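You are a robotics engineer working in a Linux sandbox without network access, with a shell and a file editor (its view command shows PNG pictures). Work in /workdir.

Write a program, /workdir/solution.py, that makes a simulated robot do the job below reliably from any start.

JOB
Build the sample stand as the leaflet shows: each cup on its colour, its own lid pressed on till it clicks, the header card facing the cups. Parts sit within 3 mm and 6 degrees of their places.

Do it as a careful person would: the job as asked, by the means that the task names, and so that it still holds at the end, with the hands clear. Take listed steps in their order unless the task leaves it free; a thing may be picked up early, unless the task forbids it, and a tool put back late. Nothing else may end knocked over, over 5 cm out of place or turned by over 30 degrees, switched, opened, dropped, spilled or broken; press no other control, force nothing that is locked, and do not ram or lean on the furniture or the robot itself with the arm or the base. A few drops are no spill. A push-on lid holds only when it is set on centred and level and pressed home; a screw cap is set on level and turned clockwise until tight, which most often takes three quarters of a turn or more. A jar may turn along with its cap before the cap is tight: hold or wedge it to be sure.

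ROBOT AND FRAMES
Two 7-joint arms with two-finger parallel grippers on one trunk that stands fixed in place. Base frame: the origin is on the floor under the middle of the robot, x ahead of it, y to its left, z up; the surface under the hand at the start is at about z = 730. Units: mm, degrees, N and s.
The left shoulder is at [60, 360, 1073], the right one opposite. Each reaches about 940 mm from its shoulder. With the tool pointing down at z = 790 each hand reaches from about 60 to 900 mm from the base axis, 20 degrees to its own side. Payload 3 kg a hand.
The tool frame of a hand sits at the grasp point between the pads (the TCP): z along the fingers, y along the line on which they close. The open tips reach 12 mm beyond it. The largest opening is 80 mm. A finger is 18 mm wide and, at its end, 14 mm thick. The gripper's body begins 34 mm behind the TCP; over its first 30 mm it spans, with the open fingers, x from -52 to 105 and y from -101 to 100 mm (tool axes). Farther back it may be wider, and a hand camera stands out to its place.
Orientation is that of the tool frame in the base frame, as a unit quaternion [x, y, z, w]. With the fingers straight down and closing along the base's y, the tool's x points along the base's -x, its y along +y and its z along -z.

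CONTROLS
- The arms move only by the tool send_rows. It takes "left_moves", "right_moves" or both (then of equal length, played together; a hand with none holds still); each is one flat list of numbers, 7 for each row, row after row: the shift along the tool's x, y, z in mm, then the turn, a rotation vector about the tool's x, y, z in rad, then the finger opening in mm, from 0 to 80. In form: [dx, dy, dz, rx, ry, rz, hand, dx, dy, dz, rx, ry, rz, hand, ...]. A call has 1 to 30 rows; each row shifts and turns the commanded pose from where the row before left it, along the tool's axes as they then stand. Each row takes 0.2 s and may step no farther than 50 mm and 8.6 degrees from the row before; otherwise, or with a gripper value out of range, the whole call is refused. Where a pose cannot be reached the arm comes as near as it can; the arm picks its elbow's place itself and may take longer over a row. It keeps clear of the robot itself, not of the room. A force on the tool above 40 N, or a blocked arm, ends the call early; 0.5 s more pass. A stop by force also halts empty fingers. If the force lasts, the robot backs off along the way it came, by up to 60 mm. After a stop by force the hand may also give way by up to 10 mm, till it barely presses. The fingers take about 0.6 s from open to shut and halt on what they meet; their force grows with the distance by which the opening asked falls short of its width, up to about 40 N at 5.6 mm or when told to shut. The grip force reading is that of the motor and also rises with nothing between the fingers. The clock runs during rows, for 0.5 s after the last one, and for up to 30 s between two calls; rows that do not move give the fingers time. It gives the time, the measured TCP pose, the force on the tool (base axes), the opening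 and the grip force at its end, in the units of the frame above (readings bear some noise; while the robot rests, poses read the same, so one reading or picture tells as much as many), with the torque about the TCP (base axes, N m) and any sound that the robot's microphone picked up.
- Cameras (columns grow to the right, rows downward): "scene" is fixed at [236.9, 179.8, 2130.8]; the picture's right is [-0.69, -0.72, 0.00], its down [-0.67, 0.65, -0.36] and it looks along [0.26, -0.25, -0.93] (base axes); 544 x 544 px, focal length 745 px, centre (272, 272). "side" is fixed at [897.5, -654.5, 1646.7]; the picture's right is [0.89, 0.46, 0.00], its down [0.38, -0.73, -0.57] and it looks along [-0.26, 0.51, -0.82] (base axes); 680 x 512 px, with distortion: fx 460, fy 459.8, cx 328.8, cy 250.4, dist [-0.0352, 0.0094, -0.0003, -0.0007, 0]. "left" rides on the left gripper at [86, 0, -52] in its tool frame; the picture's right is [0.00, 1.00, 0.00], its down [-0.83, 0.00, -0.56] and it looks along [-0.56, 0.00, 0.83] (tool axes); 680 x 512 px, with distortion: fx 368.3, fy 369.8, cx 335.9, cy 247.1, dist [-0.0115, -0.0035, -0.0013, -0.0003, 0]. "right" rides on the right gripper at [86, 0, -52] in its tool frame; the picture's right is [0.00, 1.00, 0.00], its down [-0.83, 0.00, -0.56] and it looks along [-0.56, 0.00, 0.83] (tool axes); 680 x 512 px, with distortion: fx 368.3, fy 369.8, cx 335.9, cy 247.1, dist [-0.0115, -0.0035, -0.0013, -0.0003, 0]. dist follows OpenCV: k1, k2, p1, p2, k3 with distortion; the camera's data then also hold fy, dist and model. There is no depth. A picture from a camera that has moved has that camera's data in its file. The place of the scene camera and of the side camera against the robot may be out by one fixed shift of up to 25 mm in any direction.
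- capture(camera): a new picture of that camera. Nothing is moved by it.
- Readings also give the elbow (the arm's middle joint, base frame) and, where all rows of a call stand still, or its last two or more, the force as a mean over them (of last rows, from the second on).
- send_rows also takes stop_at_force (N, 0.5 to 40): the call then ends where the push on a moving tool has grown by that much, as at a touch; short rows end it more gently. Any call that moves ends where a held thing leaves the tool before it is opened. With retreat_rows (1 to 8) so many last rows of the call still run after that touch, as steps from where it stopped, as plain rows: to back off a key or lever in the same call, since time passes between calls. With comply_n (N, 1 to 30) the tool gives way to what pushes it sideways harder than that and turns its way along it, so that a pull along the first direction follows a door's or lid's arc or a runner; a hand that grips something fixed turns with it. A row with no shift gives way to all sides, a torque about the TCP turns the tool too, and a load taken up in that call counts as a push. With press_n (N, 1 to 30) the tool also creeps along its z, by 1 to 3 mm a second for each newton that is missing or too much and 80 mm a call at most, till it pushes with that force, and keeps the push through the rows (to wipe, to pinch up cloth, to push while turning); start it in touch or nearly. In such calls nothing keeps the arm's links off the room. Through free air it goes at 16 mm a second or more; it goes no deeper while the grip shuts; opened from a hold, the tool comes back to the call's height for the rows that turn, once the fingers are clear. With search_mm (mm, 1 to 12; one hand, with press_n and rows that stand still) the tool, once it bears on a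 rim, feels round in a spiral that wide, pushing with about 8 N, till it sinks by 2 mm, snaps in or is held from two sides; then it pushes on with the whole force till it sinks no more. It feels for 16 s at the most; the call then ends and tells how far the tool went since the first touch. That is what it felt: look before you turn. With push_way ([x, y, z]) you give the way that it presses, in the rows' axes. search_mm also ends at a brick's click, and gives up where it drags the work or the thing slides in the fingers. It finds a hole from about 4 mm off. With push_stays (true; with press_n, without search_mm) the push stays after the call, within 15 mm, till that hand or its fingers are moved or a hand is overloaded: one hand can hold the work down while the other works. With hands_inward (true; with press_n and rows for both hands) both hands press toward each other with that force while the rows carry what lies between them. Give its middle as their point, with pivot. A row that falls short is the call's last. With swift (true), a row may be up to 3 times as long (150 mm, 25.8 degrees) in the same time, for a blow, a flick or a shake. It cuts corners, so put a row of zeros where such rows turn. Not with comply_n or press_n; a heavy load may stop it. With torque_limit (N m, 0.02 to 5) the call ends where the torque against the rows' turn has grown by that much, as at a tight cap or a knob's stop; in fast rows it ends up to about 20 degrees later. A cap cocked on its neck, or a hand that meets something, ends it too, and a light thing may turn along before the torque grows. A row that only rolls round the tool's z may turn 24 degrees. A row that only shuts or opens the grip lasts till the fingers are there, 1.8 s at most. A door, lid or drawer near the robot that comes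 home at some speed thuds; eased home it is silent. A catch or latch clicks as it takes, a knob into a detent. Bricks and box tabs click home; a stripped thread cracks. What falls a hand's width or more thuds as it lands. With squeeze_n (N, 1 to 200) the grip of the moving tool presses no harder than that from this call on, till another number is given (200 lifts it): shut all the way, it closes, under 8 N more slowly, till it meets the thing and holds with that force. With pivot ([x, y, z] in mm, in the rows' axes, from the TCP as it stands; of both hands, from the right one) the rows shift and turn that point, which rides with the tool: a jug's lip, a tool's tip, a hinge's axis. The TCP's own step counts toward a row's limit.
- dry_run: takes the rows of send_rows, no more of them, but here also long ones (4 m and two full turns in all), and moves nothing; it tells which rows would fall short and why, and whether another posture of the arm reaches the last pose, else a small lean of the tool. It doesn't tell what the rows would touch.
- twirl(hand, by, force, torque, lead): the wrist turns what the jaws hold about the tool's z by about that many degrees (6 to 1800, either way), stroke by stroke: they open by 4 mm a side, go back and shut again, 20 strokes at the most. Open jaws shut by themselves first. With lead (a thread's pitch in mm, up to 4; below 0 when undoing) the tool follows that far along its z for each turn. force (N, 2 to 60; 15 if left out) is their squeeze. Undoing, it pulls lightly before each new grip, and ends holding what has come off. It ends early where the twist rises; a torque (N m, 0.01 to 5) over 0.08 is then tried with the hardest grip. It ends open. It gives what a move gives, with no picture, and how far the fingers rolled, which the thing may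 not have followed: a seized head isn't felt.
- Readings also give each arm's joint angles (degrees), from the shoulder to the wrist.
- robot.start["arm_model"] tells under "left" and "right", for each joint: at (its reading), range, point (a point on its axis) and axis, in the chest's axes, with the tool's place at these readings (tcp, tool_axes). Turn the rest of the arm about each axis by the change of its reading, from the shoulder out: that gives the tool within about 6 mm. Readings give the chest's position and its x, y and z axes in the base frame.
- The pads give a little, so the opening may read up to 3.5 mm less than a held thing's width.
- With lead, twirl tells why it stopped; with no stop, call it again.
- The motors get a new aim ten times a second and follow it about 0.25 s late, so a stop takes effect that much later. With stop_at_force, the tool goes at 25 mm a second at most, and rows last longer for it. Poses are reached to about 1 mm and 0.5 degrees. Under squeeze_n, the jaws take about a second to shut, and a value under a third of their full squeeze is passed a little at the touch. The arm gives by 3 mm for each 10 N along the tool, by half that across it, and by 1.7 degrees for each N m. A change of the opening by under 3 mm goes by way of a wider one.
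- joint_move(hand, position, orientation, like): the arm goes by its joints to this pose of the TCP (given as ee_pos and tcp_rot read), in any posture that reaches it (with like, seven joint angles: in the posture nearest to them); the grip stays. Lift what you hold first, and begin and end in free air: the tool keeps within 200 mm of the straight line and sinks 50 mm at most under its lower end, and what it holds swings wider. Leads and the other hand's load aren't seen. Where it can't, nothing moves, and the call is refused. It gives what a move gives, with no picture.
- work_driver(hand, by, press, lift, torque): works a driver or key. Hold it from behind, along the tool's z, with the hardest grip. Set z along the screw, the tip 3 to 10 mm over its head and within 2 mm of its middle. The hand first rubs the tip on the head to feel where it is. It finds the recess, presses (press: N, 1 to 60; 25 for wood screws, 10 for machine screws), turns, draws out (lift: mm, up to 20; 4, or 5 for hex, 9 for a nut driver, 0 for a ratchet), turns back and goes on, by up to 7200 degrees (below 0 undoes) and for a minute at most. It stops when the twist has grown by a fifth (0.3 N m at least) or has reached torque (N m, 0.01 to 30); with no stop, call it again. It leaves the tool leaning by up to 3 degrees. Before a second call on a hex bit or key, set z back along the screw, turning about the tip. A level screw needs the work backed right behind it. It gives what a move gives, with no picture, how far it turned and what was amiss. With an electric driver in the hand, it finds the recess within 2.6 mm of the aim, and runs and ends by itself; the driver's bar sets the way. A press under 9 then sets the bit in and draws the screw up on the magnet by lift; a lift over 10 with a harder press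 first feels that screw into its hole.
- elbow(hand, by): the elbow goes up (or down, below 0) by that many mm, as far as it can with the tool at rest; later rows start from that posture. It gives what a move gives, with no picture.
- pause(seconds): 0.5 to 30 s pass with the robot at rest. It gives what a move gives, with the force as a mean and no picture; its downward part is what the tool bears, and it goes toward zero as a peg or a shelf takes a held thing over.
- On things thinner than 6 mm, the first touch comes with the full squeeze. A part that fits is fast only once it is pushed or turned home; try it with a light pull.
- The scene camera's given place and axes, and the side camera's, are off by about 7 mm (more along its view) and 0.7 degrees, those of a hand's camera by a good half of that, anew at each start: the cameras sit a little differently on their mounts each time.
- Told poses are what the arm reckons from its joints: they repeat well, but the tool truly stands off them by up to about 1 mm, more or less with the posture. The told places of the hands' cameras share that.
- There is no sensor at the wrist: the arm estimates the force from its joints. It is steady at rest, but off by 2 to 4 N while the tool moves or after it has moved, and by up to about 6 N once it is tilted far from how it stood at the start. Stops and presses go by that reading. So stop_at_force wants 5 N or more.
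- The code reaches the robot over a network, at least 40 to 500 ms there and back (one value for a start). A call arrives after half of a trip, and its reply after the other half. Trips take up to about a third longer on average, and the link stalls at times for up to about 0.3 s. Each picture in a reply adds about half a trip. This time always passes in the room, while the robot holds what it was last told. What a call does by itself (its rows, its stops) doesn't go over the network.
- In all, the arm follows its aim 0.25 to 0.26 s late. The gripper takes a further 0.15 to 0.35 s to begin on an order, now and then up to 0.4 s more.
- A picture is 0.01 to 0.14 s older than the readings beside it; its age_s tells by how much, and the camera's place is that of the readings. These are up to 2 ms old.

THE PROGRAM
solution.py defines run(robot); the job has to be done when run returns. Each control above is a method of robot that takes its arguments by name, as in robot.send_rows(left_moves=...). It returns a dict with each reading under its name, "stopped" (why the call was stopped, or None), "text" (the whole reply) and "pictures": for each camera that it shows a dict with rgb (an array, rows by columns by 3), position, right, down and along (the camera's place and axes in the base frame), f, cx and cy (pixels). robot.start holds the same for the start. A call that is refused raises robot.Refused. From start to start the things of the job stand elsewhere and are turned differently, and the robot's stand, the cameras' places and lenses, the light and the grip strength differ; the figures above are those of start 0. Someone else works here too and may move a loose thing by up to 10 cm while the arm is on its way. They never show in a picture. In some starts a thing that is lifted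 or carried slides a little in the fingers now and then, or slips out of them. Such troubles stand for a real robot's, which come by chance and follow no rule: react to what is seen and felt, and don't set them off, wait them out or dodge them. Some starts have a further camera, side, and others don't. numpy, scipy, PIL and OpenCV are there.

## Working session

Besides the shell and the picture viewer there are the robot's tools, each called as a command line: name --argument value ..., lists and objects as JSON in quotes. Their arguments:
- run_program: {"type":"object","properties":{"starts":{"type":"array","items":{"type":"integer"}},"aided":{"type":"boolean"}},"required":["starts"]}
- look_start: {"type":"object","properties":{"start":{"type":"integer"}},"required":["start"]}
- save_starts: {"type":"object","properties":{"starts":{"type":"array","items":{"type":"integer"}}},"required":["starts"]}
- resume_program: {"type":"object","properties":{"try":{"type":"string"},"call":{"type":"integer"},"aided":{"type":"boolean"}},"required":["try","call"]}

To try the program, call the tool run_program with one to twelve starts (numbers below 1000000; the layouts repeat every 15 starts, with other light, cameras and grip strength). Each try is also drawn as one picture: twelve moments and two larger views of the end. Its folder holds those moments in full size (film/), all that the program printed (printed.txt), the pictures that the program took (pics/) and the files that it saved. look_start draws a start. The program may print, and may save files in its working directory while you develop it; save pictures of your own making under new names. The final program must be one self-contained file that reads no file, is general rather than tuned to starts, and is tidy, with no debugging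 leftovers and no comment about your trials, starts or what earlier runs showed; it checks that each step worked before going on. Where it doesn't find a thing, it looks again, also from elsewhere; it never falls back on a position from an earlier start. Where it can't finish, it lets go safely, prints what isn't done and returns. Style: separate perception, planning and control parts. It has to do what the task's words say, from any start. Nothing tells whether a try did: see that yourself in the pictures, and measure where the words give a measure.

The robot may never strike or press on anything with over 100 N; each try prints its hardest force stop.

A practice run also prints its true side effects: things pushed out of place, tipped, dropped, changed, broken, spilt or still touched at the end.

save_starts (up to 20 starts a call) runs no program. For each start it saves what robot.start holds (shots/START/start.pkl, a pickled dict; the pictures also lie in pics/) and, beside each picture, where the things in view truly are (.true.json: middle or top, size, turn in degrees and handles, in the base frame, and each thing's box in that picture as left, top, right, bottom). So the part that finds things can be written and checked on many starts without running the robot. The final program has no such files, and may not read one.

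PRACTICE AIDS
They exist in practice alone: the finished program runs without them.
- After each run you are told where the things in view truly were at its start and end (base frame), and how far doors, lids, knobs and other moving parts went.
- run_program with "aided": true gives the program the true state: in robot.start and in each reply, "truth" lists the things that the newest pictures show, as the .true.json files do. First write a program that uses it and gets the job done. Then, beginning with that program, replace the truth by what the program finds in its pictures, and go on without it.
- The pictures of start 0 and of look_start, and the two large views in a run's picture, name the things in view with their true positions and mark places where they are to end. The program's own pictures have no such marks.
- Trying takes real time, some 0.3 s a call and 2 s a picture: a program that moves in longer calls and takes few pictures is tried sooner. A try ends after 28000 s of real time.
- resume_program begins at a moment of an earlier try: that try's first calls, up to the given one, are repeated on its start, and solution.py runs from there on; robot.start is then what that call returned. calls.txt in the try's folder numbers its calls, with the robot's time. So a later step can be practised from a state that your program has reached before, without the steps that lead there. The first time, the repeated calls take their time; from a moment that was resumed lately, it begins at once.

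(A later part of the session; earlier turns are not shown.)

```bash
cd /workdir; cat src/f_control.py src/h_steps.py
```

```text
# ======================================================================================
# Control: one arm's moves, grip and camera
# ======================================================================================

class Trouble(Exception):
    """A step went wrong in a way that another try may mend."""


class Slip(Trouble):
    """The robot felt a held thing leave the fingers."""


class Link:
    """The robot, its newest readings, and a count of the snaps and clicks that it has heard."""

    def __init__(self, robot):
        self.robot, self.readings, self.snaps = robot, robot.start, 0

    def call(self, control, **arguments):
        try:
            reply = getattr(self.robot, control)(**arguments)
        except self.robot.Refused as refusal:
            raise Trouble(f'the robot refuses: {refusal}') from refusal
        if 'left_ee_pos' in reply:
            self.readings = reply
        self.snaps += bool(re.search('heard:.*(snap|click)', reply['text']))
        return reply


def rows_through(start, poses, step, angle=8.0):
    """Row steps (mm and rad, along the tool's axes) that lead in straight lines through the poses."""
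    rows = []
    for goal in poses:
        change = untwist(inverse(start) @ goal)
        count = int(max(np.linalg.norm(change[:3]) / step, np.linalg.norm(change[3:]) / angle)) + 1
        for index in range(count):
            turned = twist([0, 0, 0, *(change[3:] * index / count)])
            rows.append([*(change[:3] / count @ turned[:3, :3]), *np.radians(change[3:] / count)])
        start = goal
    return rows


class Arm:
    def __init__(self, link, side):
        self.link, self.side = link, side
        self.camera = Camera()
        self.opening = 80.0
        self.exact = None
        self.first_posture = list(self.read('joint angles'))

    def read(self, name):
        return self.link.readings[f'{self.side}_{name}']

    @property
    def pose(self):
        """The tool's pose; a picture taken since the last move tells its turn more finely than the readings."""
        if self.exact is not None:
            return self.exact
        pose = shift(*self.read('ee_pos'))
        pose[:3, :3] = Rotation.from_quat(self.read('tcp_rot')).as_matrix()
        return pose

    @property
    def width(self):
        return self.read('width')

    @property
    def force(self):
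        return np.array(self.read('ft_force'))

    @property
    def roll(self):
        return SIDES[self.side] * (self.read('joint angles')[-1] - ROLL_MIDDLE)

    @property
    def twisted(self):
        """Whether upper arm or forearm have wound themselves far round, toward the ends of their joints."""
        return np.abs(self.read('joint angles')[:5:2]).max() > 105

    def route(self, goal, height):
        return route(self.side, self.pose, goal, height, self.roll)

    def moves(self, rows):
        return {f'{self.side}_moves': [float(value) for row in rows for value in (*row, self.opening)]}

    def send(self, rows, **options):
        """Plays the rows. Returns the last reply."""
        self.exact = None
        for first in range(0, len(rows), 30):
            reply = self.link.call('send_rows', **self.moves(rows[first:first + 30]), **options)
            if reply['stopped']:
                break
        return reply

    def play(self, rows, **options):
        """Plays rows that nothing should stop."""
        stopped = self.send(rows, **options)['stopped']
        if stopped:
            raise (Slip if 'left the tool' in stopped else Trouble)(f'the {self.side} arm was {stopped}')

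    def still(self, count=1, **options):
        return self.send([[0.0] * 6] * count, **options)

    def reaches(self, poses):
        rows = rows_through(self.pose, poses[::-1 - len(poses) // 24][::-1], 400, 70)
        return 'every row is in reach' in self.link.call('dry_run', **self.moves(rows[:30]))['text']

    def move(self, *poses, step=45.0):
        """Moves through free air."""
        self.play(rows_through(self.pose, poses, step))
        distance, angle = gap(self.pose, poses[-1])
        if distance > 8 or angle > 4:
            raise Trouble(f'the {self.side} arm falls short of its goal')

    def swing(self, goal):
        """Goes by the joints to a pose, in a posture like the first one. Returns whether it could."""
        try:
            self.link.call('joint_move', hand=self.side, position=goal[:3, 3].tolist(), like=self.first_posture,
                           orientation=Rotation.from_matrix(goal[:3, :3]).as_quat().tolist())
        except Trouble:
            return False
        self.exact = None
        return True

    def shift_rows(self, shifts, step):
        return rows_through(self.pose, [shift(*total) @ self.pose for total in np.cumsum(shifts, axis=0)], step)

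    def slide(self, *shifts, step=20.0, **options):
        """Shifts the tool along the base's axes and leaves its turn alone."""
        self.play(self.shift_rows(shifts, step), **options)

    def feel(self, way, force=6.0, step=3.0):
        """Moves slowly by a shift or till it touches, and eases a push. Returns how far short it stopped."""
        goal, before, along = self.pose[:3, 3] + way, self.force, way / np.linalg.norm(way)
        self.send(self.shift_rows([way], step), stop_at_force=force)
        short = (goal - self.pose[:3, 3]) @ along
        if (before - self.force) @ along > 6:
            self.slide(-1.5 * along)
        return short

    def press(self, way, force, seconds=0.6, **options):
        """Pushes in a direction with a force."""
        self.still(round(seconds / 0.2), press_n=force, push_way=(way @ self.pose[:3, :3]).tolist(), **options)

    def settle(self, goal, back, point=(0, 0, 0), tolerance=0.35, tries=5):
        """Brings a point that rides with the tool (in its axes) to its place at the goal. The arm moves in
        small jumps, so it backs off and comes again till it is near enough."""
        way = back / np.linalg.norm(back)
        self.move(goal, step=10.0)
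        if gap(goal, self.pose)[1] > 0.55:
            self.move(shift(*back) @ goal, goal, step=10.0)
        for _ in range(tries):
            error = apply(goal, point) - apply(self.pose, point)
            if np.linalg.norm(error - (error @ way) * way) < tolerance and abs(error @ way) < 1.2:
                break
            self.slide(back + 0.75 * error, -back)

    def shut(self, force, opening=0.0):
        """Shuts the fingers with a force, but no farther than to an opening, and lets them come to rest."""
        self.opening = opening
        self.still(2, squeeze_n=force)
        self.link.call('pause', seconds=0.8)

    def open(self, opening):
        self.opening = float(min(opening, 80))
        self.still(2)

    def look(self):
        data = self.link.call('capture', camera=self.side)['pictures'][self.side]
        picture = Picture(data, self.camera, self.pose, self.width)
        self.exact = picture.tool
        return picture


# ======================================================================================
# The job: the leaflet's steps
# ======================================================================================

class Assembly(Workbench):

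    def aim(self, picture, seat, receiver):
        """Measures the stand, and then the part that offers the seat, which has some play. Returns the seat's pose."""
        self.see_stand(picture)
        goal = self.base.pose @ seat
        if receiver is not None:
            fit = self.see(receiver, [picture], SIDE_PLAY if receiver.kind == 'upright' else PLAY)
            if fit.points > 25 and not fit.good(0.3):
                raise Trouble(f'the {receiver} is not where it was')
            if fit.good():
                goal = fit.pose @ inverse(receiver.pose) @ goal
        return goal

    def insert(self, seat, offset, set_in, receiver):
        """Sets the held part in its seat from an offset and lets go. Where it stops short, it tries a little aside."""
        hold, self.hold.thing.tried_seat = self.hold, seat
        for probe in PROBES:
            goal = self.aim(self.carry(shift(*offset) @ self.base.pose @ seat), seat, receiver)
            set_in(goal @ shift(*probe))
            if hold.thing.seat is None:
                self.see_stand(self.see_hold())
            if hold.thing.seat is not None or misfit(hold.thing, hold.pose, self.base.pose @ seat) < 7.5:
                return self.let_go()
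            self.back_out()
        raise Trouble(f'the {hold.thing} does not go into its place')

    def check_seated(self, thing, arm):
        """Looks whether a part has stayed in its seat; in doubt, also from another side."""
        self.focus, pictures = thing.middle, [arm.look()]
        self.see_stand(pictures[0])
        if not self.note_seated(thing, pictures):
            high = raised(arm.pose, 40)
            arm.move(high, high @ turn('z', np.copysign(60, roll(arm.side, high))))
            if not self.note_seated(thing, [*pictures, arm.look()]):
                raise Trouble(f'the {thing} has not stayed in its place')

    def mount(self, seat, offset, set_in, receiver):
        hold = self.hold
        self.insert(seat, offset, set_in, receiver)
        self.check_seated(hold.thing, hold.arm)

    def plug(self, seat, depth, receiver, aside=0.0):
        offset = (depth + 15) * UP + aside * self.base.pose[:3, 1]
        self.mount(seat, offset, lambda goal: self.plug_in(goal, depth), receiver)

    @staticmethod
    def vacant(seats, things):
        return [seat for seat in seats if all(t.seat is None or gap(seat, t.seat)[0] > 50 for t in things)]

    def fit_upright(self, upright):
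        seats = [flat(x, ROW_Y, MORTISE_FLOOR) for x in span(MORTISE_X)]
        self.plug(self.fetch(upright, self.vacant(seats, self.uprights)), BASE_TOP - MORTISE_FLOOR, self.base)

    def fit_shelf(self, shelf):
        first, second = sorted((apply(t.seat, [0, 0, SHOULDER]) for t in self.uprights), key=lambda point: point[0])
        x, y, _ = second - first
        seat = flat(*(first + second)[:2] / 2, MORTISE_FLOOR + SHOULDER, np.degrees(np.arctan2(y, x)))
        self.plug(self.fetch(shelf, [seat], self.uprights), UPRIGHT_HEIGHT - SHOULDER, None)

    def fit_peg(self, peg):
        seats = [t.seat @ shift(z=CROSS_HOLE_Z - PEG_SIDE / 2) for t in self.uprights]
        seat = self.fetch(peg, self.vacant(seats, self.pegs), [self.shelf, *self.uprights])
        upright = min(self.uprights, key=lambda upright: gap(upright.seat, seat)[0])
        self.mount(seat, 8 * UP - PEG_RUN_UP * (self.base.pose @ seat)[:3, 1], self.push_peg, upright)

    def push_peg(self, goal):
        """Nothing stops a peg at its place, and the stand slides easily, so it goes by sight alone."""
        hold, way = self.hold, goal[:3, 1]
        self.line_up(goal, way, PEG_HALF + 11, (0, PEG_HALF, 0))
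        for _ in range(4):
            hold.arm.feel((hold.lag(goal, way) + 0.3) * way)
            self.see_stand(self.see_hold())
            goal = self.base.pose @ hold.thing.tried_seat
            if not 1.2 < abs(hold.lag(goal, way)) < PEG_HALF:
                break

    def place_cup(self, cup):
        seat = flat(*apply(self.shelf.seat, [DOT_X[cup.colour], 0, 0])[:2], BASE_TOP)
        self.mount(self.fetch(cup, [seat], [self.shelf]), (SHELF_TOP - BASE_TOP + 15) * UP, self.lower_cup, self.shelf)

    def lower_cup(self, goal):
        """The fingertips stay above the shelf, so the lowest cup settles the last bit by itself."""
        hold = self.hold
        self.line_up(goal, -UP, SHELF_TOP - BASE_TOP, tolerance=0.6)
        room = apply(hold.arm.pose, finger_points(hold.grip.width))[:, 2].min() - self.level - SHELF_TOP - 1
        hold.arm.feel(min(room, hold.lag(goal, -UP)) * -UP)

    def fit_lid(self, lid):
        cup = self.cups[COLOURS.index(lid.colour)]
        seat = self.fetch(lid, [raised(cup.seat, CUP_HEIGHT[lid.colour] - LID_OVERLAP)], [cup])
        arm = self.hold.arm
        self.insert(seat, (LID_OVERLAP + 20) * UP, self.set_lid, cup)
        if lid.seat is None:
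            self.press_home(lid, arm)
        self.check_seated(lid, arm)

    def set_lid(self, goal):
        self.line_up(goal, -UP, LID_OVERLAP)
        self.snap_on(self.hold.thing, self.hold.arm, [14])

    def snap_on(self, lid, arm, forces):
        """Comes down on a lid's seat and presses ever harder. The lid counts as mounted once it is heard to snap."""
        snaps = self.link.snaps
        arm.feel(-10 * UP, 5, step=2)
        for force in forces:
            if self.link.snaps == snaps:
                arm.press(-UP, force, 1.0)
        if self.link.snaps > snaps:
            lid.seat = lid.tried_seat

    def press_home(self, lid, arm):
        """Presses with shut fingers on a lid that lies loose on its cup; from its rim they would slide off."""
        picture = arm.look()
        self.see_stand(picture)
        goal, fit = self.base.pose @ lid.tried_seat, self.see(lid, [picture], SEATED)
        if not fit.good(0.45) or misfit(lid, fit.pose, raised(goal, 2)) > 3.5:
            raise Trouble(f'the {lid} lies askew on its cup')
        arm.shut(20)
        arm.slide(apply(goal, [0, 0, LID_HEIGHT + FINGER_TIP + 7]) - arm.pose[:3, 3], step=10)
        self.snap_on(lid, arm, [20, 25, 30])
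        arm.slide(50 * UP)
        arm.open(80)
        if lid.seat is None:
            raise Trouble(f'the {lid} does not snap on')

    def fit_card(self, card):
        if self.dragged and card.pose is not None and card.way_out is None:
            if plans := self.planner.drags(card, self.holder, [(self.card_home, 0)]):
                self.drag(self.choose(plans))
                self.dragged = False
        seat = self.fetch(card, [shift(0, SLOT_Y, SLOT_FLOOR)], [self.holder])
        self.plug(seat, BASE_TOP - SLOT_FLOOR, self.base, 8.0)

    def steps(self):
        order = ((self.fit_upright, self.uprights), (self.fit_shelf, [self.shelf]), (self.fit_peg, self.pegs),
                 (self.place_cup, self.cups), (self.fit_lid, self.lids), (self.fit_card, [self.card]))
        return [(step, thing) for step, things in order for thing in things]

    def pending(self):
        return [(step, thing) for step, thing in self.steps() if thing.seat is None]

    def build(self):
        """Does the steps in their order. After any trouble it takes stock anew."""
        troubles, in_order = Counter(), False
        while pending := self.pending():
            step, thing = pending[0]
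            try:
                if in_order:
                    step(thing)
                else:
                    self.take_stock()
                in_order = True
            except Trouble as trouble:
                print(f'Trouble: {trouble}.')
                in_order = False
                troubles[thing] += 1
                if troubles[thing] > 5:
                    break


def run(robot):
    job = Assembly(robot)
    for action in (job.build, job.free_hands):
        try:
            action()
        except Exception as error:
            print(f'Stopped: {error!r}.')
    missing = [str(thing) for _, thing in job.pending()]
    print(f'Not in place: {", ".join(missing)}.' if missing else 'The stand is built.')
```

```bash
cd /workdir; cat src/d_detect.py
```

```text
# ======================================================================================
# Perception: finding the parts
# ======================================================================================

WORK_AREA = np.array([[270, -640], [1000, 640]])
ON_TABLE = (4, 4, FIXED, FIXED, FIXED, 5)
STANDING = (3, 3, 0.4, FIXED, FIXED, 3)
STAND_AT_REST = (1, 1, 0.4, 0.03, 0.03, 0.2)
PLAY = (0.8, 0.8, FIXED, FIXED, FIXED, 0.3)
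SIDE_PLAY = (0.8, FIXED, FIXED, FIXED, FIXED, FIXED)
SEATED = (1.5, 1.5, 0.5, 0.6, 0.6, 1)
IN_HAND = (0.5, 0.3, 3, 0.5, 3, 0.5)


def learn_table_tint(camera, pictures, level):
    """The mat is the commonest colour in the middle of the table."""
    spots = lattice(range(370, 830, 12), range(-400, 400, 12), [level])
    hues = []
    for picture in pictures:
        pixels, inside = picture.project(spots)
        hues.append(sample(picture.hues, pixels[inside]))
    hues = np.vstack(hues)
    tint = np.median(hues, axis=0)
    for width in (0.12, 0.06, 0.04):
        tint = np.median(hues[np.abs(hues - tint)[:, :2].max(1) < width], axis=0)
    camera.table_tint = tint


def paint_match(picture, shape, poses, blind, occlusion=False):
    """For each pose and each of the shape's patches: the shares of its spots that are seen with the
    right and with a wrong colour."""
    poses = np.asarray(poses)
    right, wrong = [], []
    for tint, spots, wanted in shape.patches:
        if occlusion:
            spots = spots[shape.faces(spots, apply(inverse(poses[0]), picture.eye))]
        pixels, seen = picture.project(spots @ poses[:, :3, :3].transpose(0, 2, 1) + poses[:, None, :3, 3])
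        seen &= ~lookup(blind, pixels)
        agrees = (lookup(picture.tints, pixels) & BIT[tint] > 0) == wanted
        right.append((seen & agrees).sum(1) / max(len(spots), 3))
        wrong.append((seen & ~agrees).sum(1) / max(len(spots), 3))
    return np.transpose(right), np.transpose(wrong)


def paint_score(picture, shape, poses, blind, occlusion=False):
    right, wrong = paint_match(picture, shape, poses, blind, occlusion)
    return (right - wrong).mean(1)


def blobs(picture, tint, blind, level):
    """The middles and areas, on a level plane, of the picture's patches of one tint."""
    mask = ((picture.tints & BIT[tint] > 0) & ~blind).astype(np.uint8)
    mask = cv2.morphologyEx(mask, cv2.MORPH_OPEN, np.ones((3, 3), np.uint8))
    mask = cv2.morphologyEx(mask, cv2.MORPH_CLOSE, np.ones((3, 3), np.uint8))
    for contour in cv2.findContours(mask, cv2.RETR_LIST, cv2.CHAIN_APPROX_SIMPLE)[0]:
        if cv2.contourArea(contour) > 70:
            moments = cv2.moments(cv2.convexHull(picture.on_level(contour, level)[:, :2].astype(np.float32)))
            middle = np.array([moments['m10'], moments['m01']]) / max(moments['m00'], 1.0)
            if np.all((middle > WORK_AREA[0]) & (middle < WORK_AREA[1])):
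                yield middle, moments['m00']


def guesses(thing, views, level):
    """The poses on the table at which patches of colour suggest the thing, the likeliest first."""
    shape, found = thing.shape, []
    turns = np.array([turn('z', yaw) for yaw in np.arange(0, max(shape.period, 1), min(15, 350 / thing.radius))])
    for picture, blind in views:
        patches = {}
        for tint, point, area in shape.marks:
            if (tint, point[2]) not in patches:
                patches[tint, point[2]] = list(blobs(picture, tint, blind, level + point[2]))
            for middle, size in patches[tint, point[2]]:
                if 0.35 < size / area < 2.6:
                    poses = shift(*middle, level) @ turns @ shift(*-point[:2])
                    scores = paint_score(picture, shape, poses, blind)
                    found.append((scores.max(), poses[scores.argmax()]))
    rated = []
    for _, pose in sorted(found, key=lambda guess: -guess[0])[:70]:
        rated.append((sum(max(0.0, paint_score(p, shape, [pose], blind)[0]) ** 2 for p, blind in views), pose))
    kept = []
    for _, pose in sorted(rated, key=lambda guess: -guess[0]):
        if all(gap(pose, other)[0] > 18 or (shape.period == 360 and gap(pose, other)[1] > 90) for other in kept):
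            kept.append(pose)
    return kept


def centre_on_paint(thing, pose, views):
    """Moves a pose over the table to where the thing's colours agree best with the pictures."""
    views = [(p, blind) for p, blind in views if paint_match(p, thing.shape, [pose], blind)[0].mean() > 0.2]
    for step in (4.0, 1.5):
        yaws = np.arange(-2, 3) * min(3 * step, 60 * step / thing.radius) if thing.shape.period else [0]
        moves = sorted(lattice(step * np.arange(-2, 3), step * np.arange(-2, 3), yaws), key=np.linalg.norm)
        poses = [pose @ flat(x, y, 0, yaw) for x, y, yaw in moves]
        scores = np.zeros(len(poses))
        for picture, blind in views:
            scores += np.maximum(paint_score(picture, thing.shape, poses, blind, True), 0) ** 2
        pose = poses[scores.argmax()]
    return pose


def support(thing, pose, picture, blind, others):
    """From 0 to 1: how well a picture bears out this pose, by colours and by edges."""
    right, wrong = (shares[0] for shares in paint_match(picture, thing.shape, [pose], blind, True))
    seen = right + wrong
    outline = Outline(picture, thing.shape, pose, others)
    if seen.mean() < 0.3 or len(outline) < 20:
        return 0.0
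    colours = right[seen > 0.2] / seen[seen > 0.2]
    edges = outline.match(pose, 2.5).hit.mean()
    colours = (colours.mean() + np.quantile(colours, thing.shape.doubtful)) / 2
    return seen.mean() * np.clip((colours - 0.6) / 0.35, 0, 1) * np.clip((edges - 0.35) / 0.5, 0, 1)


def known(things, itself=None):
    return [(t.shape, t.pose) for t in things if t is not itself and t.pose is not None]


def views_of(pictures, others):
    """Each picture with the pixels that the fingers or other things take up."""
    return [(picture, picture.silhouette([(picture.fingers, picture.hand), *others])) for picture in pictures]


def leans(shape, pose):
    return [pose @ turn('x', angle) for angle in np.arange(-4, 5) * shape.slack / 2] if shape.slack else [pose]


def examine(thing, pose, views, others):
    """Fits a rough pose on the table to the nearest views. Returns their support and the pose."""
    views = [(p, blind) for p, blind in views if paint_score(p, thing.shape, [pose], blind, True)[0] > 0.15]
    views = sorted(views, key=lambda view: np.linalg.norm(view[0].eye - pose[:3, 3]))[:4]
    pictures = [picture for picture, _ in views]
    pose = snap(thing.shape, leans(thing.shape, pose), pictures, grid(4.8, 0.8), others)
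    pose = refine(thing.shape, pose, pictures, ON_TABLE, others, (3.5, 3, 2.5, 2)).pose
    return sum(support(thing, pose, p, blind, others) for p, blind in views), pose


def find(thing, pictures, others, level, hint=None):
    """The support of the pose on the table that the pictures bear out best, and that pose."""
    views = views_of(pictures, others)
    found = [(0.0, None) if hint is None else examine(thing, flat(*hint[:2, 3], level + thing.shape.stand, yaw_of(hint)),
                                                      views, others)]
    for count, pose in enumerate(guesses(thing, views, level + thing.shape.stand)[:14]):
        if count < 4 or max(backing for backing, _ in found) < 0.5:
            found.append(examine(thing, centre_on_paint(thing, pose, views), views, others))
    return max(found, key=lambda entry: entry[0])


def confirm(thing, pose, pictures, others, spread):
    """Fits a pose that is known to a few mm to close pictures."""
    fits = [refine(thing.shape, start, pictures, spread, others)
            for start in (pose, snap(thing.shape, leans(thing.shape, pose), pictures, grid(2.4, 0.4), others))]
    return max(fits, key=lambda fit: fit.agreement)


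def fit_on_way(thing, goal, way_out, pictures, others):
    """Fits a part that is in its seat or somewhere on its way in."""
    stops = [shift(*share * way_out) @ goal for share in np.linspace(0, 1, 8)]
    start = snap(thing.shape, stops, pictures, grid(3, 0.75, np.eye(3)), others)
    return max((confirm(thing, pose, pictures, others, SEATED) for pose in (goal, start)), key=lambda fit: fit.agreement)


def follow(stand, picture, others):
    """Fits the stand to a close picture. A push at one end may have shifted and turned it."""
    fit = confirm(stand, stand.pose, [picture], others, STAND_AT_REST)
    if not fit.good(0.85):
        pivot = shift(*picture.hand[:3, 3])
        turns = [pivot @ turn('z', yaw) @ inverse(pivot) @ stand.pose for yaw in np.arange(-4, 4.1, 0.5)]
        start = snap(stand.shape, turns, [picture], grid(12, 0.75), others)
        pushed = refine(stand.shape, start, [picture], STAND_AT_REST, others)
        if pushed.good(fit.agreement + 0.05):
            fit = pushed
    return fit


def fit_in_hand(shape, held, picture, others):
    """The pose in the tool frame of a shape between the fingers, where it may have slid or swung."""
    hand = picture.hand
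    fit = refine(shape, hand @ held, [picture], IN_HAND, others, (8, 6, 4, 3, 2, 2), hand)
    if not fit.good(0.7, 0):
        swings = [hand @ turn('y', angle) @ held for angle in sorted(range(-48, 49, 3), key=abs)]
        slides = lattice(np.arange(-6, 6.1, 0.75), np.arange(-4, 30, 0.6), [0]) @ [hand[:3, 0], -UP, UP]
        start = snap(shape, swings, [picture], slides, others)
        slid = refine(shape, start, [picture], IN_HAND, others, (6, 4, 3, 2, 2), hand)
        if slid.good(fit.agreement + 0.1):
            fit = slid
    return Fit(inverse(hand) @ fit.pose, fit.agreement, fit.points)


class Surroundings:
    """All that stands about besides the parts (leaflet, wall, the neighbours' things), as a height map.
    Space is free where a picture shows the bare table or a part behind it."""

    CELL = 8.0

    def __init__(self, pictures, things, level):
        self.origin = np.array([200.0, -760.0, level])
        count = np.array([112, 190, 42])
        floor = self.origin + self.CELL * lattice(range(count[0]), range(count[1]), [0])
        filled = np.ones((count[2], len(floor)), bool)
        for picture in pictures:
            sight = self._free_sight(picture, things)
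            for layer, cells in enumerate(filled):
                open_cells = np.flatnonzero(cells)
                points = floor[open_cells] + [0, 0, layer * self.CELL]
                pixels, inside = picture.project(points)
                cells[open_cells[inside & (np.linalg.norm(points - picture.eye, axis=1) < lookup(sight, pixels))]] = False
        self.heights = self.CELL * np.cumprod(filled, axis=0).sum(0).reshape(count[:2])
        self._limit_heights()
        solid = self.CELL * np.arange(count[2]) < self.heights[..., None]
        self.room = self.CELL * (ndimage.distance_transform_edt(~solid) - 0.5)

    @staticmethod
    def _free_sight(picture, things):
        """For each pixel, how far its ray is known to meet none of the surroundings."""
        sight = np.where(picture.tints & (BIT['mat'] | BIT['side table']) > 0, 750, 0).astype(np.float32)
        for thing in things:
            if thing.pose is not None:
                behind = 40 if thing.kind == 'card' else thing.radius + 20
                sight[picture.silhouette([(thing.shape, thing.pose)])] = np.linalg.norm(thing.middle - picture.eye) + behind
        sight = cv2.erode(cv2.dilate(sight, np.ones((3, 3))), np.ones((7, 7)))
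        _, labels, stats, _ = cv2.connectedComponentsWithStats((sight > 0).astype(np.uint8))
        sight[(stats[labels, cv2.CC_STAT_AREA] < 0.04 * sight.size) | picture.silhouette([(picture.fingers, picture.hand)])] = 0
        return sight

    def _limit_heights(self):
        """The pictures only bound the heights. Wide things are leaflets that lean back to the wall; the rest is low."""
        free = ndimage.binary_opening(self.heights == 0, np.ones((2, 2)))
        rows = np.arange(len(free))[:, None]
        front = np.maximum.accumulate(np.where(free, rows, -1), axis=0)
        heights = np.where((front >= 0) & ndimage.binary_opening(self.heights > 0, np.ones((2, 2))), self.heights, 0.0)
        wide = ndimage.binary_opening(ndimage.maximum_filter1d(heights > 0, 6, axis=0), np.ones((1, 32))) & (heights > 0)
        ramp = 1.8 * self.CELL * np.cumsum(np.maximum.accumulate(wide, axis=0), axis=0) - 10
        self.heights = np.where(ramp > 0, ramp, np.minimum(heights, 72))
        self.heights[np.flatnonzero(free.sum(1) > 20).max():] = np.inf

    def distance(self, points):
        cells = (points - self.origin) / self.CELL
        return ndimage.map_coordinates(self.room, cells.T, order=1, mode='nearest')
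```

```bash
cd /workdir; cat src/c_vision.py; cat dev/log.py dev/skip.py; cat dev/x8.py | head -90
```

```text
# ======================================================================================
# Perception: pictures, and fitting shapes to their edges
# ======================================================================================

FIXED = 1e-3

# Ranges of log(red / green), log(blue / green) and log(brightness), each less that of the table's mat.
TINTS = {
    'mat': ((-0.06, 0.055), (-0.07, 0.055), (-1.3, 0.5)),
    'shaded mat': ((-0.08, 0.10), (-0.09, 0.08), (-1.3, 0.5)),
    'side table': ((0.19, 0.27), (-0.085, -0.01), (-0.5, 0.7)),
    'wood': ((0.29, 0.70), (-0.50, -0.13), (-1.7, 1.0)),
    'shelf': ((0.16, 0.36), (-0.26, -0.03), (0.1, 1.3)),
    'peg': ((0.20, 0.64), (-0.14, 0.12), (-1.7, 0.1)),
    'paper': ((0.09, 0.27), (-0.03, 0.14), (-1.0, 1.3)),
    'pale': ((0.09, 0.27), (-0.10, 0.06), (-0.5, 1.3)),
    'teal': ((-0.40, -0.06), (0.03, 0.30), (-2.0, -0.3)),
    'yellow': ((0.15, 0.60), (-2.00, -0.48), (-1.7, 1.3)),
    'green': ((-1.00, -0.16), (-0.80, -0.11), (-2.0, 0.8)),
    'red': ((0.70, 2.00), (-0.35, 0.25), (-2.0, 0.8)),
    'blue': ((-1.00, -0.08), (0.33, 1.20), (-2.0, 0.8)),
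    'black': ((0.02, 0.27), (0.03, 0.26), (-3.0, -0.2)),
    'ink': ((-0.15, 0.27), (-0.15, 0.30), (-3.5, -1.05)),
}
BIT = {tint: 1 << index for index, tint in enumerate(TINTS)}
BIT['table'] = BIT['shaded mat'] | BIT['side table']


class Camera:
    """What is known of one hand's camera."""

    def __init__(self):
        self.mounts = []
        self.correction = np.eye(4)
        self.table_tint = None

    @property
    def told_mount(self):
        return twist(np.median(self.mounts, axis=0))


class Picture:
    """One picture of a hand camera."""

    def __init__(self, data, camera, tool, opening):
        self.camera, self.opening = camera, opening
        self.told = shift(*data['position'])
        self.told[:3, :3] = Rotation.from_matrix(np.array([data['right'], data['down'], data['along']]).T).as_matrix()
        camera.mounts.append(untwist(inverse(tool) @ self.told))
        self.tool = self.told @ inverse(camera.told_mount)
        self.nudge = np.eye(4)
        self.focal = np.array([data['f'], data.get('fy', data['f'])])
        self.centre = np.array([data['cx'], data['cy']]) - 0.4
        self.distortion = np.array(data.get('dist', np.zeros(5)), float)
        self.rgb = np.asarray(data['rgb'])
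        self.smooth = cv2.GaussianBlur(self.rgb.astype(np.float32), (0, 0), 0.8)
        self.size = np.array(self.rgb.shape[1::-1])
        self.grain = np.median(np.linalg.norm(self.smooth[::4, 1:] - self.smooth[::4, :-1], axis=2))
        self.fingers = finger_shape(opening)

    @property
    def pose(self):
        return self.told @ self.nudge @ self.camera.correction

    @property
    def eye(self):
        return self.pose[:3, 3]

    @property
    def hand(self):
        """The pose of the tool that carries the camera."""
        return self.told @ self.nudge @ inverse(self.told) @ self.tool

    def project(self, points):
        """Pixels of points in the base frame, and whether they lie in the picture."""
        local = apply(inverse(self.pose), points)
        depth = np.maximum(local[..., 2], 1.0)
        x, y = (np.clip(local[..., i] / depth, -1.5, 1.5) for i in (0, 1))
        k1, k2, p1, p2, k3 = self.distortion
        r2 = x * x + y * y
        radial = 1 + r2 * (k1 + r2 * (k2 + r2 * k3))
        bent = np.stack([x * radial + 2 * p1 * x * y + p2 * (r2 + 2 * x * x),
                         y * radial + p1 * (r2 + 2 * y * y) + 2 * p2 * x * y], -1)
        pixels = bent * self.focal + self.centre
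        return pixels, (local[..., 2] > 20) & np.all((pixels > 4) & (pixels < self.size - 5), axis=-1)

    def on_level(self, pixels, z):
        """Where the rays through these pixels meet a level plane."""
        matrix = np.array([[self.focal[0], 0, self.centre[0]], [0, self.focal[1], self.centre[1]], [0, 0, 1]])
        plain = cv2.undistortPoints(np.array(pixels, float).reshape(-1, 1, 2), matrix, self.distortion)[:, 0]
        rays = np.c_[plain, np.ones(len(plain))] @ self.pose[:3, :3].T
        return self.eye + rays * (z - self.eye[2]) / np.minimum(rays[:, 2:], -1e-3)

    @cached_property
    def hues(self):
        red, green, blue = cv2.split(cv2.GaussianBlur(self.smooth, (0, 0), 1.0) + 4)
        return np.log(np.dstack([red / green, blue / green, (red + green + blue) / 3]))

    @cached_property
    def tints(self):
        """For each pixel, one bit for each tint that it may be."""
        hues = self.hues - self.camera.table_tint.astype(np.float32)
        bits = np.zeros(self.rgb.shape[:2], np.uint16)
        for tint, ranges in TINTS.items():
            bits[cv2.inRange(hues, *np.array(ranges).T) > 0] |= BIT[tint]
        return bits

    def silhouette(self, pairs):
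        """The pixels that these (shape, pose) pairs take up."""
        mask = np.zeros(self.rgb.shape[:2], np.uint8)
        for shape, pose in pairs:
            for body, _ in shape.solids:
                corners = apply(pose, body.corners)
                if apply(inverse(self.pose), corners)[:, 2].max() > 20:
                    cv2.fillConvexPoly(mask, cv2.convexHull(self.project(corners)[0].round().astype(np.int32)), 1)
        return cv2.dilate(mask, np.ones((5, 5), np.uint8)) > 0

    def covered(self, points, others, grow=0.6):
        """Which points lie behind the fingers or behind other (shape, pose) pairs."""
        hidden = np.zeros(len(points), bool)
        for shape, pose in [(self.fingers, self.hand), *others]:
            into = inverse(pose)
            free = np.flatnonzero(~hidden)
            hidden[free] = shape.hides(apply(into, points[free]), apply(into, self.eye), grow)
        return hidden


def lookup(image, pixels):
    columns, rows = (np.clip(pixels[..., i].round().astype(int), 0, image.shape[1 - i] - 1) for i in (0, 1))
    return image[rows, columns]


def sample(image, pixels):
    pixels = np.asarray(pixels, np.float32)
    flat_pixels = pixels.reshape(-1, 2)
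    padded = np.resize(flat_pixels, (-(-len(flat_pixels) // 1024), 1024, 2))
    values = cv2.remap(image, padded, None, cv2.INTER_LINEAR, borderMode=cv2.BORDER_REPLICATE)
    return values.reshape(-1, *image.shape[2:])[:len(flat_pixels)].reshape(pixels.shape[:-1] + image.shape[2:])


class Outline:
    """The edge points of a shape that a picture should show."""

    def __init__(self, picture, shape, pose, others=(), own_fingers=False):
        self.picture = picture
        eye = apply(inverse(pose), picture.eye)
        points, tangents, rims = shape.edges(eye)
        keep = np.flatnonzero(picture.project(apply(pose, points))[1])
        if not own_fingers:
            keep = keep[~shape.hides(points[keep], eye)]
            keep = keep[~picture.covered(apply(pose, points[keep]), others)]
        self.points, self.tangents, self.rims = points[keep], tangents[keep], rims[keep]

    def __len__(self):
        return len(self.points)

    def place(self, pose):
        """The points in the base frame, their pixels, and the edges' normals in the picture."""
        points = apply(pose, self.points)
        pixels = self.picture.project(points)[0]
        along = self.picture.project(points + 0.2 * self.tangents @ pose[:3, :3].T)[0] - pixels
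        along /= np.linalg.norm(along, axis=1, keepdims=True) + 1e-9
        return points, pixels, np.c_[-along[:, 1], along[:, 0]]

    def match(self, pose, reach):
        """Looks across each edge, so many pixels to either side, for the edge in the picture."""
        picture = self.picture
        points, pixels, normals = self.place(pose)
        steps = np.arange(-reach - 1, reach + 1.01, 0.5)
        across = pixels[:, None] + steps[:, None] * normals[:, None]
        along = np.c_[normals[:, 1], -normals[:, 0]][:, None]
        profile = np.mean([sample(picture.smooth, across + k * along) for k in (-1.6, 0, 1.6)], axis=0)
        change = profile[:, 2:] - profile[:, :-2]
        slope = np.linalg.norm(change, axis=2) * ~(self.rims[:, None] & (change.sum(2) > 0))
        steps = steps[1:-1]
        peaks = np.zeros_like(slope)
        peaks[:, 1:-1] = slope[:, 1:-1] * ((slope[:, 1:-1] >= slope[:, 2:]) & (slope[:, 1:-1] > slope[:, :-2]))
        floor = 1.3 * picture.grain + 0.012 * profile.mean((1, 2))
        contrast = np.maximum(peaks / floor[:, None] - 1, 0)
        best = np.argmax(np.sqrt(np.minimum(contrast, 8)) * np.exp(-(steps / reach) ** 2), axis=1)
        rows, best = np.arange(len(best)), best.clip(1, len(steps) - 2)
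        before, peak, after = (slope[rows, best + k] for k in (-1, 0, 1))
        error = steps[best] + np.clip(0.25 * (before - after) / np.minimum(before - 2 * peak + after, -1e-6), -0.3, 0.3)
        certainty = np.clip(contrast[rows, best] / 2, 0, 1)

        local = apply(inverse(picture.pose), points)
        scaled = normals * picture.focal / local[:, 2:]
        pull = np.c_[scaled, -(scaled * local[:, :2]).sum(1) / local[:, 2]] @ picture.pose[:3, :3].T
        weight = certainty / (1 + (error / (0.25 * reach)) ** 2) ** 2
        return Matches(points, pull, error, weight, (certainty > 0.15) & (np.abs(error) < 1.0))


@dataclass
class Matches:
    """Edge points with their offsets in pixels, and the pixels per mm by which a shift moves them."""
    points: np.ndarray
    pull: np.ndarray
    error: np.ndarray
    weight: np.ndarray
    hit: np.ndarray

    def jacobian(self, frame):
        """How the offsets answer to a small twist of the points in this frame."""
        pull = self.pull @ frame[:3, :3]
        return np.c_[pull, np.radians(np.cross(apply(inverse(frame), self.points), pull))]


@dataclass
class Fit:
    pose: np.ndarray
    agreement: float
    points: int

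    def good(self, agreement=0.55, points=25):
        return self.agreement >= agreement and self.points >= points


def edge_score(outline, pose, moves):
    """How well the outline lies on the picture's edges after each of these shifts."""
    picture = outline.picture
    points, pixels, normals = outline.place(pose)
    pick = slice(None, None, max(1, len(points) // 160))
    points, pixels, normals, rims = points[pick], pixels[pick], normals[pick], outline.rims[pick]
    rates = np.stack([picture.project(points + axis)[0] - pixels for axis in np.eye(3)])
    moved = pixels + np.tensordot(moves, rates, 1)
    ahead, behind = sample(picture.smooth, moved + 1.2 * normals), sample(picture.smooth, moved - 1.2 * normals)
    floor = 4 * picture.grain + 0.06 * (ahead + behind).mean(-1)
    step = np.linalg.norm(ahead - behind, axis=-1) / floor * ~(rims & ((ahead - behind).sum(-1) > 0))
    return (step ** 2 / (1 + step ** 2)).mean(1) * len(outline)


def grid(reach, step, axes=np.eye(3)[:2]):
    ticks = np.arange(-reach, reach + step / 2, step)
    return np.array(list(itertools.product(ticks, repeat=len(axes)))) @ axes


def snap(shape, poses, pictures, moves, others=()):
    """Of these poses, each with each of the shifts, the one that fits the pictures best."""
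    best, best_score = poses[0], -1.0
    for pose in poses:
        outlines = [o for o in (Outline(p, shape, pose, others) for p in pictures) if len(o) > 8]
        if outlines:
            scores = sum(edge_score(o, pose, moves) for o in outlines) / (sum(map(len, outlines)) + 10)
            if scores.max() > best_score:
                best, best_score = shift(*moves[scores.argmax()]) @ pose, scores.max()
    return best


def refine(shape, pose, pictures, spread, others=(), reaches=(5, 3.5, 2.5, 2, 2), frame=None):
    """Fits a pose to the pictures' edges. The spread (mm and degrees, in the frame, by default a level
    one at the shape) is how far each of its six freedoms is expected to be off."""
    frame = levelled(pose) if frame is None else frame
    stiffness, change = 1 / np.square(np.hypot(spread, [0, 0, 0, shape.slack, 0, 0])), np.zeros(6)
    fitted, matches = pose, []
    for index, reach in enumerate(reaches):
        if index in (0, 2):
            outlines = [o for o in (Outline(p, shape, fitted, others) for p in pictures) if len(o) > 8]
        if not outlines:
            return Fit(pose, 0.0, 0)
        normal, drive = np.diag(stiffness), -stiffness * change
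        matches = [outline.match(fitted, reach) for outline in outlines]
        for match in matches:
            jacobian = match.jacobian(frame @ twist(change))
            normal = normal + jacobian.T @ (jacobian * match.weight[:, None])
            drive = drive + jacobian.T @ (match.weight * match.error)
        change = change + np.linalg.solve(normal, drive)
        fitted = frame @ twist(change) @ inverse(frame) @ pose
    hits = np.concatenate([match.hit for match in matches])
    return Fit(fitted, hits.mean(), len(hits))


def calibrate_on_fingers(camera, pictures):
    """Finds the camera's shift on its mount from where its pictures show the fingers."""
    def best_near(place, moves):
        camera.correction = shift(*place)
        scores = sum(edge_score(Outline(p, p.fingers, p.hand, own_fingers=True), p.hand, -moves @ p.pose[:3, :3].T)
                     for p in pictures)
        return scores.max(), place + moves[scores.argmax()]

    rough = [best_near(np.array([0, 0, depth]), grid(17, 0.6)) for depth in np.arange(-26.0, 26.1)]
    place = max(rough, key=lambda entry: entry[0])[1]
    camera.correction = shift(*best_near(place, grid(1.0, 0.2, np.eye(3)))[1])


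def adjust(pictures, things, reaches=(6, 4, 3, 2, 2)):
    """Fits the cameras' mounts, the things on the table and the table's height to all pictures at once.
    Returns the change of that height."""
    cameras = list({id(p.camera): p.camera for p in pictures}.values())
    spreads = ([[5, 5, 5, 0.6, 0.6, 0.6]] * len(cameras) + [[0.35, 0.35, 0.35, 0.04, 0.04, 0.04]] * len(pictures)
               + [[5, 5, FIXED, FIXED, FIXED, 5]] * len(things) + [[FIXED, FIXED, 5, FIXED, FIXED, FIXED]])
    stiffness = 1 / np.square(np.ravel(spreads))
    slot = {id(item): 6 * i + np.arange(6) for i, item in enumerate([*cameras, *pictures, *things, None])}
    change = np.zeros(len(stiffness))
    for item in cameras:
        change[slot[id(item)]] = untwist(item.correction)
    for item in pictures:
        change[slot[id(item)]] = untwist(item.nudge)
    for index, reach in enumerate(reaches):
        if index in (0, 2):
            outlines = [(None, Outline(p, p.fingers, p.hand, own_fingers=True)) for p in pictures]
            outlines += [(t, Outline(p, t.shape, t.pose, blockers(p, t.shape, t.pose, things, t)))
                         for p in pictures for t in things if p.project(t.pose[:3, 3])[1] or t.radius > 100]
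        normal, drive = np.diag(stiffness), -stiffness * change
        for thing, outline in outlines:
            picture = outline.picture
            if len(outline) < 12:
                continue
            match = outline.match(picture.hand if thing is None else thing.pose, reach)
            blocks = [(picture.camera, -match.jacobian(picture.pose))]
            if thing is not None:
                blocks += [(picture, -match.jacobian(picture.told)), (thing, match.jacobian(thing.pose)),
                           (None, match.jacobian(np.eye(4)))]
            columns = np.concatenate([slot[id(item)] for item, _ in blocks])
            jacobian = np.hstack([block for _, block in blocks])
            weight = match.weight * min(1.0, 150 / len(outline)) * (0.3 if thing is None else 1.0)
            normal[np.ix_(columns, columns)] += jacobian.T @ (jacobian * weight[:, None])
            drive[columns] += jacobian.T @ (weight * match.error)
        step = np.linalg.solve(normal, drive)
        change += step
        for item in cameras:
            item.correction = item.correction @ twist(step[slot[id(item)]])
        for item in pictures:
            item.nudge = item.nudge @ twist(step[slot[id(item)]])
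        for item in things:
            item.pose = shift(z=step[-4]) @ item.pose @ twist(step[slot[id(item)]])
    return change[-4]


def blockers(picture, shape, pose, things, itself=None):
    """The (shape, pose) pairs of those things that may stand between the camera and a shape."""
    corners = shape.corners()
    middle = apply(pose, corners.mean(0)) - picture.eye
    distance = np.linalg.norm(middle)
    spread = np.arctan2(np.linalg.norm(corners - corners.mean(0), axis=1).max(), distance)
    found = []
    for thing in things:
        if thing is not itself and thing.pose is not None:
            other = thing.middle - picture.eye
            angle = np.arccos(np.clip(other @ middle / np.linalg.norm(other) / distance, -1, 1))
            if angle < spread + np.arcsin(min(1.0, thing.radius / np.linalg.norm(other))):
                found.append((thing.shape, thing.pose))
    return found



# ---- development only ----
import pickle as _pk, time as _time
np.set_printoptions(precision=2, suppress=True, linewidth=200)
_T0 = _time.time(); _N = [0]; _C = [0]
import builtins as _bi
_LOG = open('log.txt', 'w')
def note(*a): _bi.print(f'[c{_C[0]} p{_N[0]} {_time.time()-_T0:.0f}s]', *a, flush=True, file=_LOG)
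def print(*a): note(*a); _bi.print(f'[c{_C[0]}]', str(a[0])[:90])
def _wrap(cls, name, after):
    old = getattr(cls, name) if isinstance(cls, type) else cls[name]
    def new(*a, **k):
        r = old(*a, **k); after(r, *a, **k); return r
    setattr(cls, name, new) if isinstance(cls, type) else cls.__setitem__(name, new)
def _call(r, self, control, **k):
    _C[0] += 1
    extra = [l for l in r['text'].split('\n') if l and not l.startswith(('left_', 'right_', 'time_s', 'chest')) and 'joints allow' not in l and not l.startswith(('stops so far', 'hardest press'))]
    extra = [l.replace("the force on the tool changed by as much as was asked; the commanded pose now lies on the row's line, as far along as the tool got", 'touch') for l in extra]
    if control != 'capture' and extra and extra != ['every row is in reach']: note(' ', control, {a: b for a, b in k.items() if 'moves' not in a and a != 'push_way'}, ' | '.join(extra)[:260])
_wrap(Link, 'call', _call)
def _look(p, self):
    _N[0] += 1
    _pk.dump(dict(rgb=cv2.imencode('.png', p.rgb)[1], told=p.told, tool=p.tool, opening=p.opening, side=self.side, corr=self.camera.correction, tint=self.camera.table_tint, focal=p.focal, centre=p.centre, dist=p.distortion), open(f'p{_N[0]}.pkl', 'wb'))
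_wrap(Arm, 'look', _look)
_B = []
_wrap(Workbench, '__init__', lambda r, self, *a: _B.append(self))
def _dump(tag, thing, start, fit):
    _pk.dump(dict(kind=thing.kind, colour=thing.colour, start=start, pose=fit.pose, members=[(k, c, t.seat) for t in _B[0].things if t.seat is not None for k, c in [(t.kind, t.colour)]] if thing.kind == 'stand' else None), open(f'f{_N[0]}_{tag}_{thing.kind}.pkl', 'wb'))
    note(' ', tag, thing, f'agree {fit.agreement:.2f}/{fit.points}', 'moved', untwist(inverse(start) @ fit.pose) if tag != 'hand' else untwist(fit.pose @ inverse(start)))
_wrap(globals(), 'confirm', lambda r, thing, pose, *a, **k: thing.kind == 'stand' or _dump('see', thing, pose, r))
_F = []
_wrap(globals(), 'fit_in_hand', lambda r, shape, held, *a, **k: _F.append((held, r)))
_oldsee = Workbench.see_hold
def _see(self, *a, **k):
    hold = self.hold
    try: return _oldsee(self, *a, **k)
    finally:
        if _F: _dump('hand', hold.thing, *_F.pop()); note('    width', hold.arm.width)
Workbench.see_hold = _see
_wrap(globals(), 'misfit', lambda r, thing, pose, goal: note('  misfit', thing, round(r, 2), untwist(inverse(goal) @ pose)))
_wrap(globals(), 'find', lambda r, thing, *a: note('  find', thing, round(r[0], 2), None if r[1] is None else (r[1][:3, 3].round(1), round(yaw_of(r[1]), 1))))
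_wrap(Arm, 'press', lambda r, self, way, force, *a, **k: note('  press', force, r, self.pose[:3, 3], 'F', self.force, 'w', self.width))
_wrap(Arm, 'settle', lambda r, self, goal, *a, **k: note('  settle', untwist(inverse(goal) @ self.pose)))
_wrap(Arm, 'feel', lambda r, self, goal, *a, **k: note('  feel short', round(r, 2), 'F', self.force))
_wrap(Arm, 'reaches', lambda r, self, *a: r or note('  NOT REACHED', self.side, self.read('joint angles')))
_wrap(Arm, 'swing', lambda r, self, *a: note('  SWING', r, self.side, self.read('joint angles')))
_wrap(globals(), 'follow', lambda r, thing, *a: _dump('follow', thing, thing.pose, r))
_wrap(Workbench, 'back_out', lambda r, self: note('  BACK OUT', self.hold.thing))
_wrap(Assembly, 'press_home', lambda r, self, lid, arm: note('  PRESSED HOME', lid))
_wrap(Arm, 'shut', lambda r, self, *f: note('  shut', self.width, self.read('finger_force')))
_oldtake = Workbench.take
def _take(self, thing, pick):
    note('TAKE', thing, pick.side, 'cost', round(pick.cost, 1), 'at', pick.tool[:3, 3].round(), 'lean', round(180 - tilt_of(pick.tool)), 'roll', round(roll(pick.side, pick.tool)), 'w', pick.grip.width, round(pick.opening), 'rough' if pick.grip.rough else '', 'TIP' if pick.second is not None else '', self.arms[pick.side].read('joint angles'))
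    return _oldtake(self, thing, pick)
Workbench.take = _take
_wrap(Assembly, 'check_seated', lambda r, self, *a: save_state(self, str(_C[0])))
_wrap(Workbench, 'lift', lambda r, self: note('  lifted', self.hold.thing, self.hold.arm.width, self.hold.arm.read('finger_force')))
_wrap(Workbench, 'survey', lambda r, self: save_state(self, str(_C[0])))
def save_state(b, name):
    _pk.dump(dict(level=b.level, home=b.card_home, dragged=b.dragged, poses=[(t.pose, t.seat) for t in b.things], tried=[(t.tried_seat, t.way_out) for t in b.things], heights=b.planner.surroundings.heights, cams={s: (a.camera.correction, a.camera.table_tint, a.camera.told_mount, a.opening) for s, a in b.arms.items()}), open(f'state_{name}.pkl', 'wb'))
    note('STATE', name)
def load_state(b, blob):
    S = _pk.loads(blob); b.level = S['level']; b.card_home = S['home']; b.dragged = S.get('dragged', False)
    for t, (p, s) in zip(b.things, S['poses']): t.pose, t.seat = p, s
    for s, a in b.arms.items():
        a.camera.correction, a.camera.table_tint, m, a.opening = S['cams'][s]; a.camera.mounts = [untwist(m)] * 7
    U = Surroundings.__new__(Surroundings); U.origin = np.array([200.0, -760.0, b.level]); U.heights = S['heights']
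    U.room = 8 * (ndimage.distance_transform_edt(~(8 * np.arange(42) < U.heights[..., None])) - 0.5)
    b.planner = Planner(b.things, U, b.level, b.failed_picks)
_oldplay = Arm.play
def _play(self, rows, **k):
    try: return _oldplay(self, rows, **k)
    except Slip:
        h = _B[0].hold
        note('SLIP', h and h.thing, 'at', h and h.pose[:3, 3].round(), 'base frame', h and (inverse(_B[0].base.pose) @ h.pose)[:3, 3].round(), 'w', self.width); raise
Arm.play = _play
_wrap(Workbench, 'still_held', lambda r, self: note('  still held', r))
_SKIP = []
_oldsteps = Assembly.steps
Assembly.steps = lambda self: [(s, t) for s, t in _oldsteps(self) if t not in _SKIP]
_oldloose = Workbench.loose
Workbench.loose = lambda self: [t for t in _oldloose(self) if t not in _SKIP]
_oldsurvey = Workbench.survey
def _survey(self):
    _oldsurvey(self)
    for t in self.loose():
        if t.pose is None:
            print(f'LOST {t} (pictures up to {_N[0]})')
            if t.kind in ('upright', 'shelf'): raise SystemExit
            _SKIP.append(t)
            if t.kind == 'cup': _SKIP.append(self.lids[COLOURS.index(t.colour)])
Workbench.survey = _survey
_oldrun = run
def run(robot):
    try: _oldrun(robot)
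    except SystemExit: pass
import traceback as _tb
_oldbuild = Assembly.build
def _build(self):
    try: _oldbuild(self)
    except Exception: note(_tb.format_exc()); raise
Assembly.build = _build
def run(robot):
    link = Link(robot); arms = {s: Arm(link, s) for s in SIDES}
    truth = {t['name']: t for t in robot.start['truth']}
    rng = np.random.default_rng(int(abs(robot.start['left_ee_pos'][0]) * 10))
    def where(arm, colour):
        rep = link.call('capture', camera=arm.side)
        t = [t for t in rep['truth'] if t['name'] == f'{colour} sample cup'][0]
        return np.array(t['centre']) + [0, 0, CUP_HEIGHT[colour] / 2], t['tilt']
    for colour in ('red', 'green', 'yellow', 'blue', 'black'):
        top = np.array(truth[f'{colour} sample cup']['centre']) + [0, 0, CUP_HEIGHT[colour] / 2]
        side = 'left' if top[1] > 0 else 'right'
        arm, D = arms[side], 2 * CUP_RADIUS[colour]
        if reach_margin(side, shift(*top) @ DOWN) < 8: continue
        arm.opening = D + 14
        try:
            arm.move(*arm.route(flat(*top + [0, 0, 50]) @ DOWN, 950))
            top, _ = where(arm, colour)
            for i, (depth, dent) in enumerate(MODES):
                yaw = (-40, 20, -10, 50, -70, 80, 5, -55, 35, -25)[i % 10]
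                off = rng.uniform(-1, 1, 3) * [1, 1.2, 0.4 * (depth > 5)]
                tool = flat(*top - [0, 0, depth], yaw) @ DOWN @ shift(*off)
                arm.move(raised(tool, 6), tool, step=15)
                before = apply(inverse(arm.pose), top)
                arm.opening = D - dent
                stops = 'S' if arm.still(2, squeeze_n=200)['stopped'] else ''
                link.call('pause', seconds=0.5)
                w, f = arm.width, arm.read('finger_force')
                stops += 'L' if arm.send(arm.shift_rows([15 * UP], 8))['stopped'] else ''
                stops += 'M' if arm.send(arm.shift_rows([[30, 0, 0], [-30, 30, 0], [0, -30, 0]], 43))['stopped'] else ''
                p, tilt = where(arm, colour); held = apply(inverse(arm.pose), p)
                if p[2] < 733 + CUP_HEIGHT[colour]: stops += ' NOTHELD'
                else: arm.send(arm.shift_rows([(730 + CUP_HEIGHT[colour] - (2 if depth > 5 else 0) - p[2]) * UP], 5))
                arm.open(D + 14)
                top, tilt2 = where(arm, colour); after = apply(inverse(arm.pose), top)
                note('RESULT', colour, before.round(1), f'd {D - w:.1f} f {f}', stops, 'held', held.round(1), tilt, 'after', after[1].round(1), tilt2 or '', 'STUCK' if abs(after[1]) > 4 else '')
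                if abs(after[1]) > 4 or tilt2 > 5:
                    arm.look(); arm.open(D - 2); arm.open(D + 14); arm.slide(15 * UP); top, tilt2 = where(arm, colour)
                    if tilt2 > 5 or top[2] > 733 + CUP_HEIGHT[colour]: note('RESULT RIGID'); break
            arm.open(80); arm.slide(150 * UP)
        except Trouble as t: note('RESULT', t); arm.open(80); arm.send(arm.shift_rows([150 * UP], 30))
MODES = [(14, 3.6)] * 6 + [(-3, 1.6), (-1.5, 1.6), (0, 1.6), (1.5, 1.6)]
```

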